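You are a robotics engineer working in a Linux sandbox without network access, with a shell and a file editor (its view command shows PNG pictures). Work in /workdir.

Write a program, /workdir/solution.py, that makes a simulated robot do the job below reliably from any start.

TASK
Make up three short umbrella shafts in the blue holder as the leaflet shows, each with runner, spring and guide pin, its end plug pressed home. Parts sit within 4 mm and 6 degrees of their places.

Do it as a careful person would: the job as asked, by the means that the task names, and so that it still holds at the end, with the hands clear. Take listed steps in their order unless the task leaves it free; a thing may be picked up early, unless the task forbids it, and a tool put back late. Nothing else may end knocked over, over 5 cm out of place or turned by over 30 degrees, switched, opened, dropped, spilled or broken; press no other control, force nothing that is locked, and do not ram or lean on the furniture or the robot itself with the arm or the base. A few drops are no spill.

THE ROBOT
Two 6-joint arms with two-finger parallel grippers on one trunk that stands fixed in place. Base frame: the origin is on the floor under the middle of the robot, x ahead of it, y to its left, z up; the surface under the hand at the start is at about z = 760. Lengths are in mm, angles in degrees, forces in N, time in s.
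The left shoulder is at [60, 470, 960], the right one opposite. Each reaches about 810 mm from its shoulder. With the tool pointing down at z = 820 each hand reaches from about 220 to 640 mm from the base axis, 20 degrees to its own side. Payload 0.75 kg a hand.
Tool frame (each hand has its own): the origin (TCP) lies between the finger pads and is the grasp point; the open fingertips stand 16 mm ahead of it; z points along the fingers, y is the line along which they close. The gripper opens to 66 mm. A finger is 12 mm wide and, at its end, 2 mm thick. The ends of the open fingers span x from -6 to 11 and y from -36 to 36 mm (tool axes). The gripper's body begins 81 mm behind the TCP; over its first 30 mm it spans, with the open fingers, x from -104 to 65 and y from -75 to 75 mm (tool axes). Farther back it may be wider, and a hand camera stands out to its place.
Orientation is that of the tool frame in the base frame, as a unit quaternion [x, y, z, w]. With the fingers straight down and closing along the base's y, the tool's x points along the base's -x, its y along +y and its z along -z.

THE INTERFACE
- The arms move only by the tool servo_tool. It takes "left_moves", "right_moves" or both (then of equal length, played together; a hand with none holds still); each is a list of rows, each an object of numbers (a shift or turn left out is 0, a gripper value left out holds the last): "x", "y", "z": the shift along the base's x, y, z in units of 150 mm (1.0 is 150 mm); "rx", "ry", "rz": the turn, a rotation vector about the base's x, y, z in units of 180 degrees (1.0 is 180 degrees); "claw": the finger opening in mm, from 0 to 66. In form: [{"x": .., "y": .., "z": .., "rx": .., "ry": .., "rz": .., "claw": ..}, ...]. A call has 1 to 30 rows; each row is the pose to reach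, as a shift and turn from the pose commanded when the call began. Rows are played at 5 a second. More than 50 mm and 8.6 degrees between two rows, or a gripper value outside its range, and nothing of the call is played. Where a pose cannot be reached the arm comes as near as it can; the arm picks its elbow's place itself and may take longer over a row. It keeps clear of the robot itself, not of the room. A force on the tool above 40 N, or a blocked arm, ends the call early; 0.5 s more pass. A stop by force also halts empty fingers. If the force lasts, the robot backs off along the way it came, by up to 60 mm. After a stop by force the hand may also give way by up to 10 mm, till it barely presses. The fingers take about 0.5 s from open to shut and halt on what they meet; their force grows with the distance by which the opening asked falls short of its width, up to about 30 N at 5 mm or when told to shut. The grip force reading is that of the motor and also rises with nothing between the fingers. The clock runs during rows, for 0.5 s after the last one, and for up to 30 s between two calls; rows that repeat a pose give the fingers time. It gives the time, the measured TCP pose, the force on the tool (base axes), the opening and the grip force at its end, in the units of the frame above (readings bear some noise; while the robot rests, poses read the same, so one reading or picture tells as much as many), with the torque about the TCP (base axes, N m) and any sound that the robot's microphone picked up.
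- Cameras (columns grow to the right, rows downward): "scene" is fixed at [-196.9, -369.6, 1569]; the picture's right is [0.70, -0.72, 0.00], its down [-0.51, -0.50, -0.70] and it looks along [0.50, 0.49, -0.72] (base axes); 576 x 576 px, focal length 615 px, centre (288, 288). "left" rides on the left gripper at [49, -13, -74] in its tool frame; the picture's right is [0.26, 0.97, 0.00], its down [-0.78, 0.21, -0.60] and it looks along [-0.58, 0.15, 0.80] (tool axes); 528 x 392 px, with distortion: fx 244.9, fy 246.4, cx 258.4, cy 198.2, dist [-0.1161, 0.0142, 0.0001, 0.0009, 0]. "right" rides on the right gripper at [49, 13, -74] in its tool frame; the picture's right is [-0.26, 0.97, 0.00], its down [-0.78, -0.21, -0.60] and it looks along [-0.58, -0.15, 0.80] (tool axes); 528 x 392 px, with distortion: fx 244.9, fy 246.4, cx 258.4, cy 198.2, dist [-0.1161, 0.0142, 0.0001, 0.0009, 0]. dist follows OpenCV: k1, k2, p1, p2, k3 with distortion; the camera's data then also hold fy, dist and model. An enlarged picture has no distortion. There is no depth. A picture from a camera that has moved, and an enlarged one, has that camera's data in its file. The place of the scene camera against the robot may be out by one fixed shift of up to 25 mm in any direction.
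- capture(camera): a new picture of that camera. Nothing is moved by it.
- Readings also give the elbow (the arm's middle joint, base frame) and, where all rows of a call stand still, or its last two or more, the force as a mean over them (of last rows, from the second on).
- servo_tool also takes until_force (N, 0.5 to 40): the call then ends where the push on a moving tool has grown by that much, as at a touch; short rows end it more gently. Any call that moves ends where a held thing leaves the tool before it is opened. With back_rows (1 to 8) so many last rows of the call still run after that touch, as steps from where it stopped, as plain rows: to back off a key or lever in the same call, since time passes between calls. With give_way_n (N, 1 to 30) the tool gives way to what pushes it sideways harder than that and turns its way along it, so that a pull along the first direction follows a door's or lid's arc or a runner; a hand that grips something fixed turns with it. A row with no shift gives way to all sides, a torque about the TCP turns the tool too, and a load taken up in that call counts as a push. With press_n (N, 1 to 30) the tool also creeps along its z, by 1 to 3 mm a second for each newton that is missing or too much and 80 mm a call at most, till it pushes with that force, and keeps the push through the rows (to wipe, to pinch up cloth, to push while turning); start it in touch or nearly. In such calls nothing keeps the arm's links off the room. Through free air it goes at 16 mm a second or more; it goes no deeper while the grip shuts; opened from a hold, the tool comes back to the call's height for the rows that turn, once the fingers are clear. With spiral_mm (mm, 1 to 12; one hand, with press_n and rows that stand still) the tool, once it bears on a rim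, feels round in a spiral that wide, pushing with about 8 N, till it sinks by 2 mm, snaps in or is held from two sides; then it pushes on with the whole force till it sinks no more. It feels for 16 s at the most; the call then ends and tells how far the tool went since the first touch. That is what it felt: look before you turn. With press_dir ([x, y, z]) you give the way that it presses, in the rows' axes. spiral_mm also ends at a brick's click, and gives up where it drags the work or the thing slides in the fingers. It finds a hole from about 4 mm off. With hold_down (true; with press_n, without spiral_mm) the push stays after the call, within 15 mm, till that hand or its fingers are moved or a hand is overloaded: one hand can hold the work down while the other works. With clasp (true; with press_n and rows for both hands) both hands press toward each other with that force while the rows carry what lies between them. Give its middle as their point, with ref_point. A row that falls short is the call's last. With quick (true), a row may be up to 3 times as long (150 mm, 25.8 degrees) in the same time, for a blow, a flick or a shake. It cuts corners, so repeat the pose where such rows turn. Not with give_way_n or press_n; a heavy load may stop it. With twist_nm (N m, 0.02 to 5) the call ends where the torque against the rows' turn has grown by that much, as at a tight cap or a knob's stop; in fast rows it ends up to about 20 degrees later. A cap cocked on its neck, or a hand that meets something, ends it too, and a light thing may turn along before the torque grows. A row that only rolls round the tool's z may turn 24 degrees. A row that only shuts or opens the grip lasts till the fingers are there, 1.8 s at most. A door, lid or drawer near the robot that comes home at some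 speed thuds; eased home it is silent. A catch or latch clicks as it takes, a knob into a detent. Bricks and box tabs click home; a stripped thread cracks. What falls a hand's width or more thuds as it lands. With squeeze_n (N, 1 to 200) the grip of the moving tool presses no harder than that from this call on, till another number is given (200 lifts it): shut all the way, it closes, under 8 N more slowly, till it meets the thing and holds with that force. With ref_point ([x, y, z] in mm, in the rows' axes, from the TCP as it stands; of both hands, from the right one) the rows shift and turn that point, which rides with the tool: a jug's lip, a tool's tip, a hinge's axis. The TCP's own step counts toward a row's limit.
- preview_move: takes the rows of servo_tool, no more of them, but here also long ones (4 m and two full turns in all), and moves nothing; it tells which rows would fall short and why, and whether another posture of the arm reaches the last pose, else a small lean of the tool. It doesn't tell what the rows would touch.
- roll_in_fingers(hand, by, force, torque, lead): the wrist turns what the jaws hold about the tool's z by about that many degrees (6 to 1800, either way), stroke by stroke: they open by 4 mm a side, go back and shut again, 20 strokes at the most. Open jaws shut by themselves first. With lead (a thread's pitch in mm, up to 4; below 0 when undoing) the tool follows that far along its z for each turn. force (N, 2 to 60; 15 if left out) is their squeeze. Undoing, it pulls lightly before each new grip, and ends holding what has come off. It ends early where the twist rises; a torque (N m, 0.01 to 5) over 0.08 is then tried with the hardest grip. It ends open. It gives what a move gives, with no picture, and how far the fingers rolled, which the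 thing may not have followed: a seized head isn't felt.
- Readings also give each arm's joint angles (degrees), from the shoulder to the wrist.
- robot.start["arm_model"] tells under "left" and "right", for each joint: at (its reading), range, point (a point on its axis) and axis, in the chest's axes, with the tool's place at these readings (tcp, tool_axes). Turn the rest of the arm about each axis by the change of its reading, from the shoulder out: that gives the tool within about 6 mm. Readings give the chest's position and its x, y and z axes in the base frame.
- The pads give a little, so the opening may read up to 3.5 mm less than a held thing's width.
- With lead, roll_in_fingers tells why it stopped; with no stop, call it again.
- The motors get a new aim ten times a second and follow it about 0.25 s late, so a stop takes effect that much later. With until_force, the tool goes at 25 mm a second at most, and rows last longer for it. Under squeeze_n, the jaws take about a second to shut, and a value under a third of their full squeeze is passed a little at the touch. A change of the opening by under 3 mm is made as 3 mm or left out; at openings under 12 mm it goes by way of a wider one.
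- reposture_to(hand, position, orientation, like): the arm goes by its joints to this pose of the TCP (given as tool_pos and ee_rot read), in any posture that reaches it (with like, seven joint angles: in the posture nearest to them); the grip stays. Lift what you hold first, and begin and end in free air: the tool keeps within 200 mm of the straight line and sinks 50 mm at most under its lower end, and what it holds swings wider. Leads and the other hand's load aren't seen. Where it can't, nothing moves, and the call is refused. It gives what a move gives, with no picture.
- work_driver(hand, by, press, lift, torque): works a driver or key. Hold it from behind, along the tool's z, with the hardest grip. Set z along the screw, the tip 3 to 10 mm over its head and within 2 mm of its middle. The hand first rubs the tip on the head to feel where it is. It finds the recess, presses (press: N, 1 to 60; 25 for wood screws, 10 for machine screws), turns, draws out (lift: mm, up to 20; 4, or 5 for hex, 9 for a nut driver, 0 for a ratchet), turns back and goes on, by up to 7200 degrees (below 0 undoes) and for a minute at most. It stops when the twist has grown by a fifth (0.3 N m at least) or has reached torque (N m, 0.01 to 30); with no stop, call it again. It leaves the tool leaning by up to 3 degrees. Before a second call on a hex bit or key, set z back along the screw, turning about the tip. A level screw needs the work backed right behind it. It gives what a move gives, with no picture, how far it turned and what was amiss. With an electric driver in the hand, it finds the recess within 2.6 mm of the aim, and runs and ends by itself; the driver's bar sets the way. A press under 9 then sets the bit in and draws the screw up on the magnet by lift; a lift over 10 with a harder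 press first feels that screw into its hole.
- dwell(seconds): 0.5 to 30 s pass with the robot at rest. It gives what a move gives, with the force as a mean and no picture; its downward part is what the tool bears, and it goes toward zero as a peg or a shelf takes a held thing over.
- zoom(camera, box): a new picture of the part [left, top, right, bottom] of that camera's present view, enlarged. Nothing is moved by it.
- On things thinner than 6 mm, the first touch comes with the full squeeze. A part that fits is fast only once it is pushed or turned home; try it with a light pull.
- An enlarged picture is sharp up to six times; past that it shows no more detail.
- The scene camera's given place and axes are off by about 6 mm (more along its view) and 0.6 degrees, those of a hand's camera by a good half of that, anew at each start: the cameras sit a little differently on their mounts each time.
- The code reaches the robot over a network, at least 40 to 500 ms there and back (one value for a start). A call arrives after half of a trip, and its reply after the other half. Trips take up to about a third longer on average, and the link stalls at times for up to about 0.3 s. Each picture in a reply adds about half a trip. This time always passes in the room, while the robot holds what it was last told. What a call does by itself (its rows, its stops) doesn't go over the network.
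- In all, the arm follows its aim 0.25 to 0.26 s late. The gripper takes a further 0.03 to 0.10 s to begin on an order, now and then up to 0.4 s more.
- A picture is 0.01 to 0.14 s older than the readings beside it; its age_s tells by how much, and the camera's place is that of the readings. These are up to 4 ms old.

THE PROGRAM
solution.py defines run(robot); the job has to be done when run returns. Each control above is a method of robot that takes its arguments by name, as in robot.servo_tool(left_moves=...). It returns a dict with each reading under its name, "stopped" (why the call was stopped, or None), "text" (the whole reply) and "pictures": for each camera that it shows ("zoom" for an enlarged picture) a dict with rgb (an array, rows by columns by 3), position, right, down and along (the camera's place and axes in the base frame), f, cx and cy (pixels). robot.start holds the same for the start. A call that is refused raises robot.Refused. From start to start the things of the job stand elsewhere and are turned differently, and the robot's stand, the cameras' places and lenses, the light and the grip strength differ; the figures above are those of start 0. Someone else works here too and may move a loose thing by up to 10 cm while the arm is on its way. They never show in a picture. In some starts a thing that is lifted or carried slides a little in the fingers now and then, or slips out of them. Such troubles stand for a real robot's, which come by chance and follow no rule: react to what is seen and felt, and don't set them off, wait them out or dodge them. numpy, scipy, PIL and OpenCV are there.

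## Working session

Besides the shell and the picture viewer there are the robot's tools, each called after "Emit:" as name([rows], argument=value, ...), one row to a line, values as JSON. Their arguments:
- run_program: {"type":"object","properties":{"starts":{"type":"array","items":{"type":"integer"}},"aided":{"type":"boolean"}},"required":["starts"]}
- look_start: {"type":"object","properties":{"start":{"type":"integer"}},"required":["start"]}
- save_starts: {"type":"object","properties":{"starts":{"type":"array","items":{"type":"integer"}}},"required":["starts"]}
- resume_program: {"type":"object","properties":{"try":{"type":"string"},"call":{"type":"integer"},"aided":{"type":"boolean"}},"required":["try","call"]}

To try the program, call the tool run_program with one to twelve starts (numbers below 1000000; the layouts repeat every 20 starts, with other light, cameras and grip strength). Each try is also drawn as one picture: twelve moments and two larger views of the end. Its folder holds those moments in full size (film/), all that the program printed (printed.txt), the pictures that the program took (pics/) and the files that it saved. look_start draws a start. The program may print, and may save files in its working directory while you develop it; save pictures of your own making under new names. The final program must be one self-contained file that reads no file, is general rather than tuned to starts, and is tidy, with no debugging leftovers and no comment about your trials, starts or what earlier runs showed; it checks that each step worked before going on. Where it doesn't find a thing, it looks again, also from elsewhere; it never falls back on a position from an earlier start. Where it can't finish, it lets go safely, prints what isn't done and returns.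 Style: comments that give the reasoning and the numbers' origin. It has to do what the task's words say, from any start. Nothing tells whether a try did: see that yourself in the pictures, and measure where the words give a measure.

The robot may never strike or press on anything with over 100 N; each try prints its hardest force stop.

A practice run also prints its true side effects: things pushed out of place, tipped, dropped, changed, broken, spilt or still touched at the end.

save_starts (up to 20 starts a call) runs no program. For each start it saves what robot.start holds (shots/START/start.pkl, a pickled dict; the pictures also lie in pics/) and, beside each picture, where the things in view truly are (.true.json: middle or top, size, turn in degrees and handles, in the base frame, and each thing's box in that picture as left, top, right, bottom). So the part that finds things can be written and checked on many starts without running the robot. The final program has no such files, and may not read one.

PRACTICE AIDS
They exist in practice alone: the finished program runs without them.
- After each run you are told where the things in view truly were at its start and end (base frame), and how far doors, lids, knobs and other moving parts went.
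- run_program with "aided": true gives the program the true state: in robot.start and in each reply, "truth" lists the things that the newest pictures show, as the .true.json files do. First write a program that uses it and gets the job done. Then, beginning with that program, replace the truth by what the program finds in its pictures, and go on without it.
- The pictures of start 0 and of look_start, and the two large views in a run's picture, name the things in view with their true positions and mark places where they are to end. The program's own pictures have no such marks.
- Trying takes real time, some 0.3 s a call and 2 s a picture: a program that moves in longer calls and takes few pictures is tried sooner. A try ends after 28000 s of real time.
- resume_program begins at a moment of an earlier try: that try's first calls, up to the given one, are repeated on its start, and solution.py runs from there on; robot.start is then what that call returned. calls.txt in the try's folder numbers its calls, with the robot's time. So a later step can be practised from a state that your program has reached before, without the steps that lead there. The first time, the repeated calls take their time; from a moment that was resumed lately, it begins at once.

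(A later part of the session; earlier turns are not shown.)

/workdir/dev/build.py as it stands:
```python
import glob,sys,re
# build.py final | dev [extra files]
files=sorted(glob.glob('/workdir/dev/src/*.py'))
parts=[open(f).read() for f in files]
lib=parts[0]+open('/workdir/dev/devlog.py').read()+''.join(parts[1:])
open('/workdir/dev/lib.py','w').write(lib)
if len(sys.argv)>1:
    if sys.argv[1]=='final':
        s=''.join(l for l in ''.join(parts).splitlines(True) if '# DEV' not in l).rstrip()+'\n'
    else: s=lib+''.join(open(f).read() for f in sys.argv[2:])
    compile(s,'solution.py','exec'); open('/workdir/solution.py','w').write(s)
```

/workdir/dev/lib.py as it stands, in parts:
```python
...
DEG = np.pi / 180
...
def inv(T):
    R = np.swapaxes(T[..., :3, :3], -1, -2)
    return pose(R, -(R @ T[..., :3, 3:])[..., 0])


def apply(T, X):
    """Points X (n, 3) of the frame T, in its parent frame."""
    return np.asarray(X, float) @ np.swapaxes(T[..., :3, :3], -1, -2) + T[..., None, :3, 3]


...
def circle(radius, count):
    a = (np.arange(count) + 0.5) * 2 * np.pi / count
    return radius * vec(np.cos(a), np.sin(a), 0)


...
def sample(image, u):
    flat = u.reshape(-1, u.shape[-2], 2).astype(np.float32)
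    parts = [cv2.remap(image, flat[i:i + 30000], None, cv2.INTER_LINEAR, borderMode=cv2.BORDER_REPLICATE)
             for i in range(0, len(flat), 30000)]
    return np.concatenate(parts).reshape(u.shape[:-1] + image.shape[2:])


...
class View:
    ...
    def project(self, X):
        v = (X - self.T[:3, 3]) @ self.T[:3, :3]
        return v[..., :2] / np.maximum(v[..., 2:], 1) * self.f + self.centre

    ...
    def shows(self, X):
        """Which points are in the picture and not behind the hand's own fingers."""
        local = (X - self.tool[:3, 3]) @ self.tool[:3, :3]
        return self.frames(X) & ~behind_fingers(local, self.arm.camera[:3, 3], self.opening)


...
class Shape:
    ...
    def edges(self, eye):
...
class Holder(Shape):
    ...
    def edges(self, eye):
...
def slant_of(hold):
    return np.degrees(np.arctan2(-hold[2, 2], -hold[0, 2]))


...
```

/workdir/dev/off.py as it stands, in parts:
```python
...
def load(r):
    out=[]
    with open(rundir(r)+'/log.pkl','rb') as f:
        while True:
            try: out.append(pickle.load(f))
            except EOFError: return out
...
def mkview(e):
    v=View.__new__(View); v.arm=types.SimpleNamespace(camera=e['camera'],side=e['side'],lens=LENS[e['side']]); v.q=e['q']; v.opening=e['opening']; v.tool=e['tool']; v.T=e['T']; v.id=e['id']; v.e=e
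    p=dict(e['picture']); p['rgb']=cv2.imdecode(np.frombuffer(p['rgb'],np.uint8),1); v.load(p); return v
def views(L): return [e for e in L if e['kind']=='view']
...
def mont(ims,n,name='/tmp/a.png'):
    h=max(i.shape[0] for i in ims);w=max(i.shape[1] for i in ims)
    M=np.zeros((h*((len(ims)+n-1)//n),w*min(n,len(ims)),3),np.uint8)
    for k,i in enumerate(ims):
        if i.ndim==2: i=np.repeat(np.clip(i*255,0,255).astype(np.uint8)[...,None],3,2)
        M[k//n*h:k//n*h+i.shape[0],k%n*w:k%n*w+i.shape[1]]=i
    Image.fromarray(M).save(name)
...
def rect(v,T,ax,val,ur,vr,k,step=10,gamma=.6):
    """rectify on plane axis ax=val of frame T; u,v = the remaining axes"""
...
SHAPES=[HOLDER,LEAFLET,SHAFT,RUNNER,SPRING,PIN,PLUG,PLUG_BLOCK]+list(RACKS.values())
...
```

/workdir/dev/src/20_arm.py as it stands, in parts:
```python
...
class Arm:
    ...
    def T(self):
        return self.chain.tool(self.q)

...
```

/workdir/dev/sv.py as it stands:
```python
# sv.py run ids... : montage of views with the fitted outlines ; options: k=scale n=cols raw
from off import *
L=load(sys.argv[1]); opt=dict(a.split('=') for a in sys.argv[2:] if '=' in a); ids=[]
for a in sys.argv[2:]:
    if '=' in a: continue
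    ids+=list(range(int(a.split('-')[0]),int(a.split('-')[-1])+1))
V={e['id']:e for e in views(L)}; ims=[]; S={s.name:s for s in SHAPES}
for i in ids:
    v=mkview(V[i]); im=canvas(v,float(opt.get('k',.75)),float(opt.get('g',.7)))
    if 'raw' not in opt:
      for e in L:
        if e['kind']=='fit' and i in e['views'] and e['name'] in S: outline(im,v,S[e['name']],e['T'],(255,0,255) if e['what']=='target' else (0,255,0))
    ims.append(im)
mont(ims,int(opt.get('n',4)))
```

```bash
cd /workdir/runs; sed -n '/fit spring 0/,$p' 016_start22/say.txt | grep -v '^ ' | head -80; for s in 24 27; do grep -v '^ ' 016_start$s/say.txt | grep -v '    ' | tail; done; cd ../dev; cat > t9.py <<'EOF'
from off import *
E=[e for e in load(sys.argv[1]) if e['kind']=='grasp' or e['kind']=='fit' and e['what'] in ('locate','last')]
for e in E[-int(sys.argv[2]):]:
    if e['kind']=='grasp': print(e['name'],e['off'][:3],e['off'][3:]/DEG,e['opening'],'slant %.0f'%slant_of(e['hold']))
    else: print('   ',e['views'],e['what'],e['name'],'%.2f'%e['share'],e['T'][:3,3],e['T'][:3,2],(e['T']-e['before'])[:3,3])
EOF
python3 t9.py 16_22 8; python3 t9.py 16_24 3; python3 t9.py 16_27 22 | head -12
```

```text
437 812s fit spring 0 right [-141.9,-201.4,20.5] 0.2
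448 835s    v119 share 0.57 0.64 moved [-0.3,-1.2,-0.0] [-0.1,-0.1] mouth [-1.3,-1.7,-0.6] off [1.5,0.1] 19.8
451 839s    v121 share 0.37 0.66 moved [-0.0,0.3,0.4] [-0.0,0.2] mouth [-0.1,0.0,0.1] off [-0.9,0.1] 8.0
453 841s    settled True [0.2,-0.2] 3.9
454 842s    poked [0.2,-0.1] -5.6
456 844s    v123 share 0.53 0.66 moved [-0.1,-0.2,0.0] [-0.0,0.0] mouth [-1.6,1.0,0.7] off [1.4,-1.6] -6.3
457 847s    led [-0.2,0.5] -30.1 [3.4,1.3,-0.5]
458 850s    led [-0.2,-0.3] -46.9 [-2.1,0.6,-0.9]
468 867s fit spring 1 right [-109.1,-209.9,21.3] 0.2
479 892s    v130 share 0.81 0.72 moved [-0.4,0.4,1.7] [0.0,0.2] mouth [0.4,-1.2,-0.8] off [-1.1,1.4] 22.2
482 895s    v132 share 0.83 0.74 moved [-0.0,-0.1,0.2] [-0.6,0.1] mouth [0.6,-0.2,0.5] off [-0.8,-0.2] 2.9
489 904s    settled True [-0.0,-0.3] 2.7
490 905s    poked [-0.2,-0.8] -5.9
492 906s    v134 share 0.82 0.73 moved [0.0,-0.1,0.0] [0.2,-0.2] mouth [-0.3,0.0,0.2] off [0.2,-0.9] -6.1
493 909s    led [-1.1,-0.3] -27.5 [-7.0,-2.6,-1.3]
494 912s    led [0.0,-0.0] -45.1 [-6.9,-3.3,-1.2]
503 927s fit spring 2 right [-73.1,-216.1,20.5] 0.8
516 957s    v141 share 0.87 0.75 moved [-0.7,-1.1,1.6] [-0.4,-0.0] mouth [1.0,-0.1,0.0] off [-1.5,-1.6] 18.6
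519 961s    v143 share 0.89 0.75 moved [-0.1,0.1,0.3] [0.1,0.3] mouth [-0.4,0.5,-0.2] off [-0.5,-0.1] 6.8
528 972s    settled True [0.3,0.0] 3.1
529 973s    poked [0.3,-0.5] -5.1
531 975s    v145 share 0.90 0.73 moved [-0.0,-0.2,0.0] [-0.2,-0.1] mouth [-0.3,-0.6,0.8] off [0.7,-0.2] -5.9
532 978s    led [-1.4,0.5] -30.2 [3.7,2.8,-0.4]
533 981s    led [0.4,1.1] -45.3 [1.9,1.7,-0.7]
542 997s fit guide pin 0 right [2.0,-214.6,30.7] 0.0
556 1021s    v152 share 0.65 0.78 moved [-0.7,0.7,0.1] [0.7,0.5] mouth [2.1,1.5,-0.9] off [-3.7,-0.1] 16.4
559 1024s    v154 share 0.63 0.67 moved [0.5,-0.1,-0.3] [-0.2,-0.7] mouth [0.7,-0.3,-0.1] off [-0.4,-0.2] 6.3
560 1026s    settled True [-0.2,-0.1] 3.1
561 1027s    poked [0.2,0.2] -2.7
563 1028s    v156 share 0.63 0.71 moved [0.2,-0.1,0.4] [-0.1,-0.1] mouth [0.1,-0.1,0.7] off [0.2,0.2] -2.9
564 1031s    led [2.9,-0.5] -16.5 [5.4,7.0,7.7]
565 1035s    led [-0.4,0.4] -37.7 [-0.5,-0.4,0.5]
576 1056s fit guide pin 1 right [5.6,-261.2,31.5] 0.0
579 1062s Traceback (most recent call last):
<run_path>.Trouble: the guide pin is no longer where it was

90 208s started
96 237s lay out end plug [-65.3,138.1,9.9] [0.7,0.8,-0.0] 2.1 left
116 276s   laid [-80.7,127.4,9.4] [-0.5,-0.8,0.0]
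120 290s fit shaft 0 left [-140.3,267.2,26.2] 0.2
127 302s Traceback (most recent call last):
<run_path>.Trouble: the fingers did not close on the shaft

110 245s lay out end plug [-84.1,-116.6,9.6] [0.8,-0.6,-0.0] 3.2 left
127 272s   laid [-98.2,53.4,9.8] [0.1,1.0,-0.0]
134 290s lay out end plug [-143.8,34.6,18.2] [-0.0,0.0,1.0] 4.2 left
142 309s Trouble('the left arm was stopped on its way')
147 327s fit shaft 0 left [-132.1,249.7,21.2] 0.2
191 396s fit shaft 1 left [-58.3,237.6,21.3] 0.3
233 464s fit shaft 2 left [-95.0,244.1,20.8] 0.4
262 513s Traceback (most recent call last):
<run_path>.NoWay: no free way for the left arm

    [138, 139] locate spring 0.54 [ -86.76 -278.61   20.79] [ 0.21  0.98 -0.  ] [-3.24 -0.23 -1.87]
    [140] last spring 0.34 [ -86.65 -279.16   20.39] [ 0.21  0.98 -0.  ] [ 0.11 -0.55 -0.4 ]
spring [0.3  0.54 0.19] [ 0.47  0.3  -0.88] 6.8 slant -140
    [149, 150] locate guide pin 0.82 [   2.88 -214.6     4.74] [-0.03 -0.    1.  ] [-2.    0.28 -0.63]
    [151] last guide pin 0.46 [   3.29 -214.53    4.52] [-0.03 -0.    1.  ] [ 0.4   0.07 -0.22]
guide pin [ 0.22 -0.64  1.  ] [ 0.12  0.03 -0.02] 7.8 slant 54
    [160, 161] locate guide pin 0.74 [   6.82 -264.07    5.64] [-0.05  0.11  0.99] [-2.   -3.84 -0.6 ]
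    [162] last guide pin 0.28 [   6.44 -263.44    5.29] [-0.05  0.11  0.99] [-0.38  0.63 -0.35]
    [40, 41] locate shaft 0.44 [-139.52  342.18   25.15] [-0.01 -1.    0.01] [ 0.85 11.06  4.04]
    [42] last shaft 0.55 [-139.26  341.51   24.78] [-0.01 -1.    0.01] [ 0.26 -0.67 -0.37]
shaft [0.65 0.63 0.1 ] [-0.13  0.03  0.22] 18.4 slant 40
    [35, 36] locate runner 0.70 [65.54 83.94  0.55] [ 0.01 -0.01  1.  ] [-0.32  0.12  0.84]
    [37] last runner 0.63 [65.98 83.69  0.23] [ 0.01 -0.01  1.  ] [ 0.44 -0.25 -0.32]
runner [-0.39  0.15 -0.94] [ 0.06 -0.18 -0.2 ] 26.2 slant 40
    [38, 39] locate runner 0.66 [-72.41 127.55   0.09] [-0.01 -0.01  1.  ] [ 0.4  -0.    0.03]
    [40, 41] locate end plug 0.61 [ -93.3  -110.57    9.63] [ 0.83 -0.55 -0.01] [-0.5  -0.17  0.29]
    [42] last end plug 0.35 [ -92.84 -110.44    9.57] [ 0.83 -0.55 -0.01] [ 0.46  0.12 -0.05]
end plug [-0.4  -0.32 -0.58] [-0.    0.04  0.02] 16.5 slant -20
    [43, 44] locate end plug 0.67 [-98.82  42.39  10.16] [ 0.06  1.   -0.03] [-2.63 -0.07  1.03]
    [45, 46] locate end plug 0.93 [-143.75   34.22    7.24] [-0.    0.03  1.  ] [  2.82  -0.46 -27.49]
    [47] last end plug 0.99 [-144.86   34.55    7.46] [-0.    0.03  1.  ] [-1.11  0.33  0.22]
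end plug [-0.5  -0.5  -0.83] [-0.2   0.1   0.01] 16.5 slant 40
    [48, 49] locate shaft 0.57 [-121.57  324.     21.33] [-0.14 -0.99 -0.  ] [0.02 0.36 1.03]
```

```bash
cd /workdir/dev; python3 sv.py 16_22 119-126 152 153 156-160 162
```

```text
(no output)
```

View /tmp/a.png

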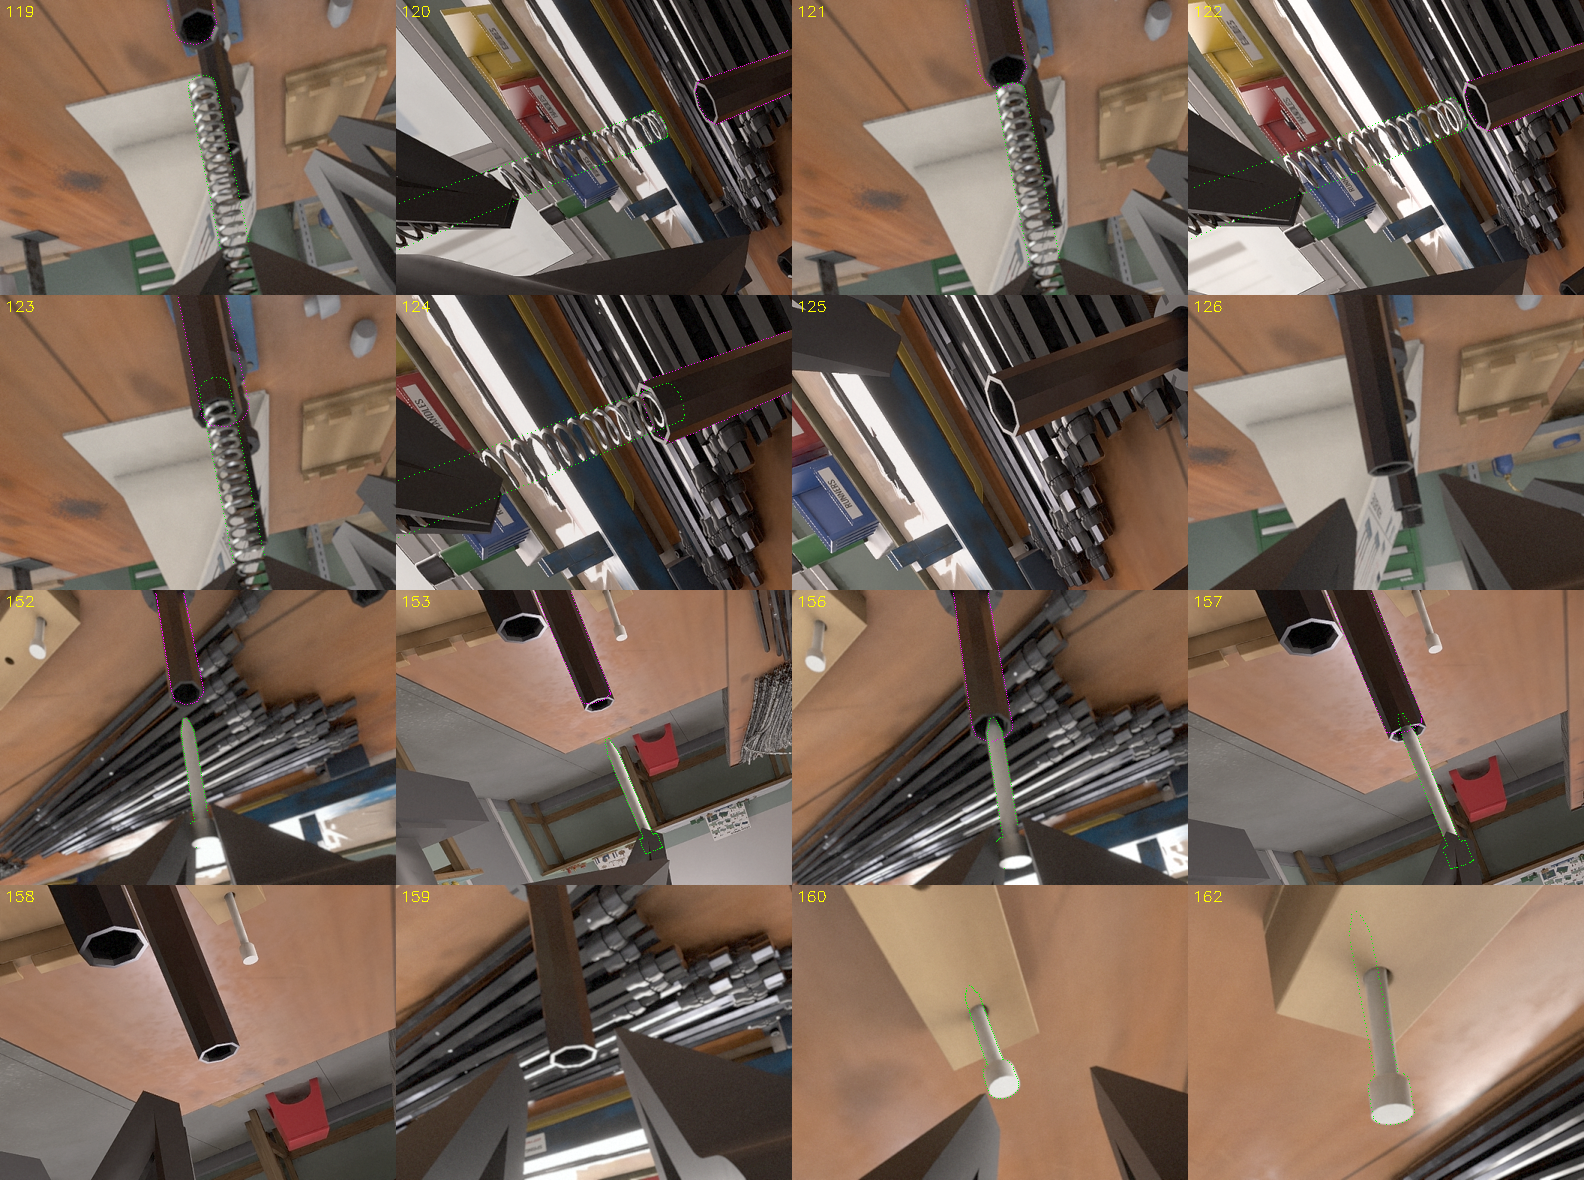

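```bash
cd /workdir/dev; python3 sv.py 16_24 40-42 k=1 n=3; python3 - <<'EOF'
from off import *
L=load('16_27')
for m in L:
    if m['kind']=='move' and 'reach' in m['reply']['text']:
        print(m['side'],np.degrees(m['start']),len(m['path'])); print(np.degrees(np.array(m['path'])[[5,10,15,20,22,23,-1]])); print(m['reply']['text'])
EOF
```

```text
left [-43.02  43.53  83.14 -48.73  81.9  133.79] 28
[[-54.86  33.94  80.75 -26.39  86.92 114.35]
 [-57.68  32.51  81.22 -18.38  85.35 108.95]
 [-61.91  33.7   85.9    3.92  72.36  97.89]
 [-67.46  35.26  92.04  33.15  55.33  83.39]
 [-69.3   35.78  94.07  42.85  49.67  78.58]
 [-70.04  35.99  94.89  46.75  47.4   76.65]
 [-71.43  36.38  96.43  54.07  43.14  73.02]]
t: 429.6
left_tool_pos: [326.2, 51.1, 807.0]
left_ee_rot: [0.957, 0.019, 0.289, -0.009]
left_force: [0.7, -2.0, 3.0]
left_torque: [0.14, 0.03, 0.15]
left_opening: 16.5
left_finger_force: 32.5
left_joint angles: [69.9, 35.9, 0.0, 94.6, -45.1, 48.3, -77.3]
left_elbow: [136.8, 260.0, 1168.0]
left hand out of reach, approached as far as the arm can: row 24 (row 24: the arm would meet the robot's body; short by 3.0 mm and 1.0 degrees)
right_tool_pos: [385.3, -382.1, 1107.6]
right_ee_rot: [-0.127, 0.968, 0.028, 0.215]
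right_force: [-2.2, -1.2, -0.8]
right_torque: [-0.01, -0.05, 0.02]
right_opening: 28.6
right_finger_force: 0.0
right_joint angles: [15.2, -19.9, 0.0, 104.9, -0.1, 70.1, 0.2]
right_elbow: [15.0, -482.0, 1261.9]
left joints allow a turn about the tool's z of: [90.0, -250.0]
chest position: [0.0, -0.0, 960.0]
chest axes: [[1.0, 0.0, 0.0], [0.0, 1.0, 0.0], [0.0, 0.0, 1.0]]
```

View /tmp/a.png

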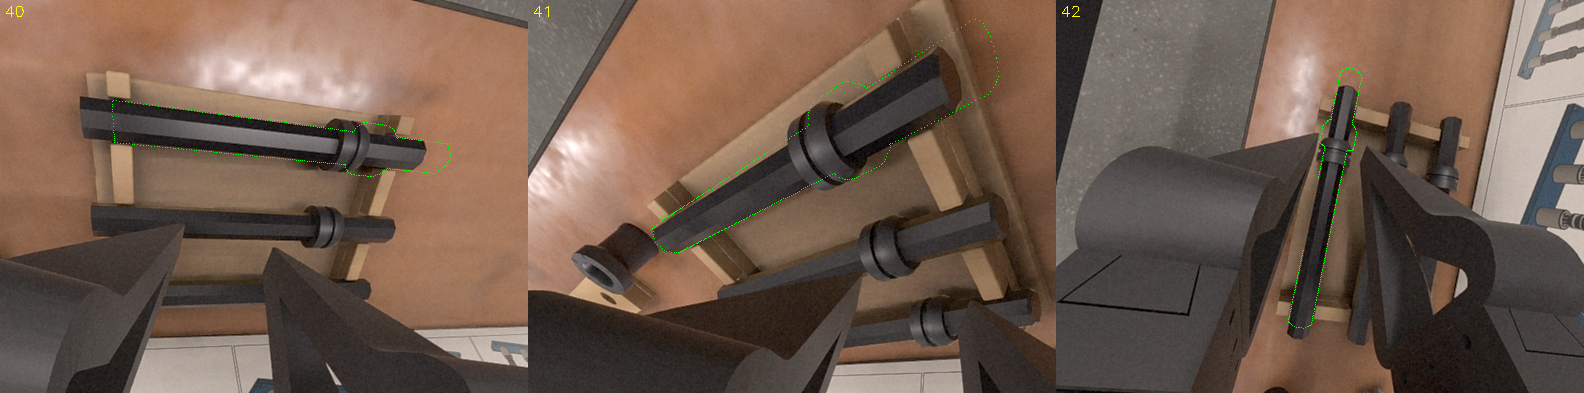

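```bash
cd /workdir/dev; cat > t10.py <<'EOF'
from off import *
S={s.name:s for s in SHAPES}; D={}
for r in ['15_22','15_25','15_27','15_28','16_22','16_24','16_28']:
    L=load(r); V={e['id']:e for e in views(L)}
    for e in L:
        if e['kind']=='fit' and e['name'] in ('shaft','runner','guide pin','end plug') and e['share']>.25:
            for i in e['views']:
                v=mkview(V[i]); sh=S[e['name']]; T=e['T']; X,t,o,c=sh.edges(apply(inv(T),[v.T[:3,3]])[0]); X=apply(T,X); o=o@T[:3,:3].T; k=v.shows(X)
                if k.sum()<5: continue
                a=sample(v.rgb,v.project(X[k]-.9*o[k])[None])[0]; b=sample(v.rgb,v.project(X[k]+1.2*o[k])[None])[0]
                D.setdefault(sh.colour,[]).append(np.c_[a,b])
ims=[]
for c in D:
    A=np.concatenate(D[c])
    for p in (A[:,:3],A[:,3:]):
        w=(p[:,0]-p[:,2])/(p[:,0]+p[:,2]+30); l=p.max(1)
        H=np.histogram2d(l,w,[64,50],[[0,256],[-.4,.6]])[0]; im=cv2.resize(cv2.applyColorMap((np.log1p(H)/np.log1p(H.max())*255).astype(np.uint8),cv2.COLORMAP_TURBO)[...,::-1],(400,384),interpolation=0).copy()
        for x in np.arange(-.4,.6,.1): cv2.putText(im,'%.1f'%x,(int((x+.4)*400),380),0,.35,(255,255,255)); im[::4,int((x+.4)*400)]=255
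        for y in range(0,256,50): im[int(y*1.5),::4]=255
        ims.append(im)
    print(c,len(A))
mont(ims,4)
EOF
python3 t10.py
```

```text
2 57889
3 4177
```

View /tmp/a.png

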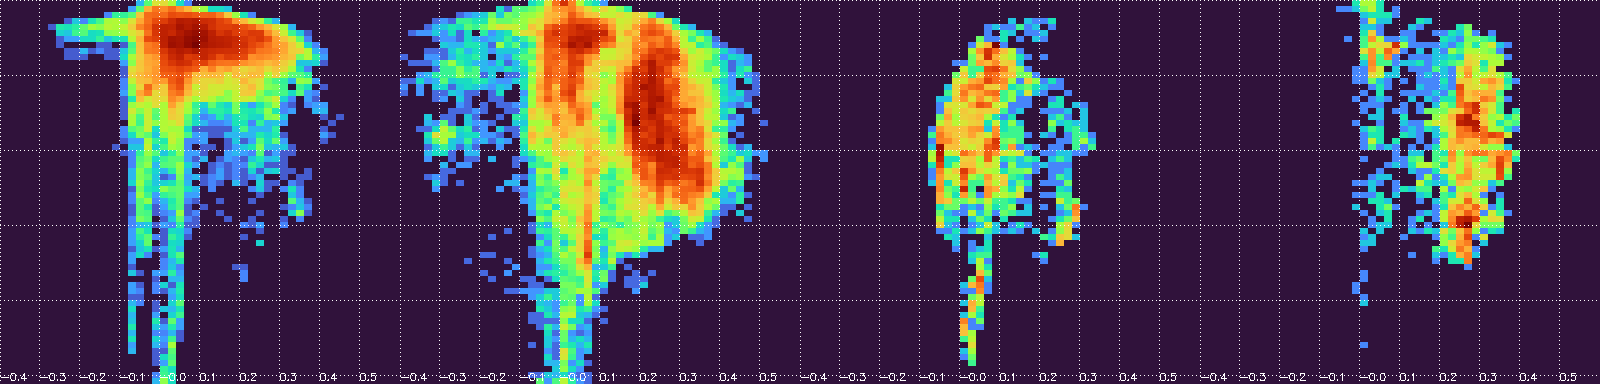

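```bash
cd /workdir/dev; cat > t10.py <<'EOF'
from off import *
ims=[]
for r,ids in (('16_22',(120,153,152,131,130,142)),('15_27',(90,101))):
    L=load(r); V={e['id']:e for e in views(L)}
    for i in ids:
        e=[e for e in L if e['kind']=='fit' and e['what']=='target' and i in e['views']][0]; v=mkview(V[i])
        im=rect(v,e['T'],2,150,(-10,10),(-10,10),18,5)
        for R in (6.95,5.85): cv2.polylines(im,[np.int32((circle(R,8)[:,:2]+10)*18)],True,(0,255,0))
        ims.append(im)
mont(ims,4)
EOF
python3 t10.py
```

```text
(no output)
```

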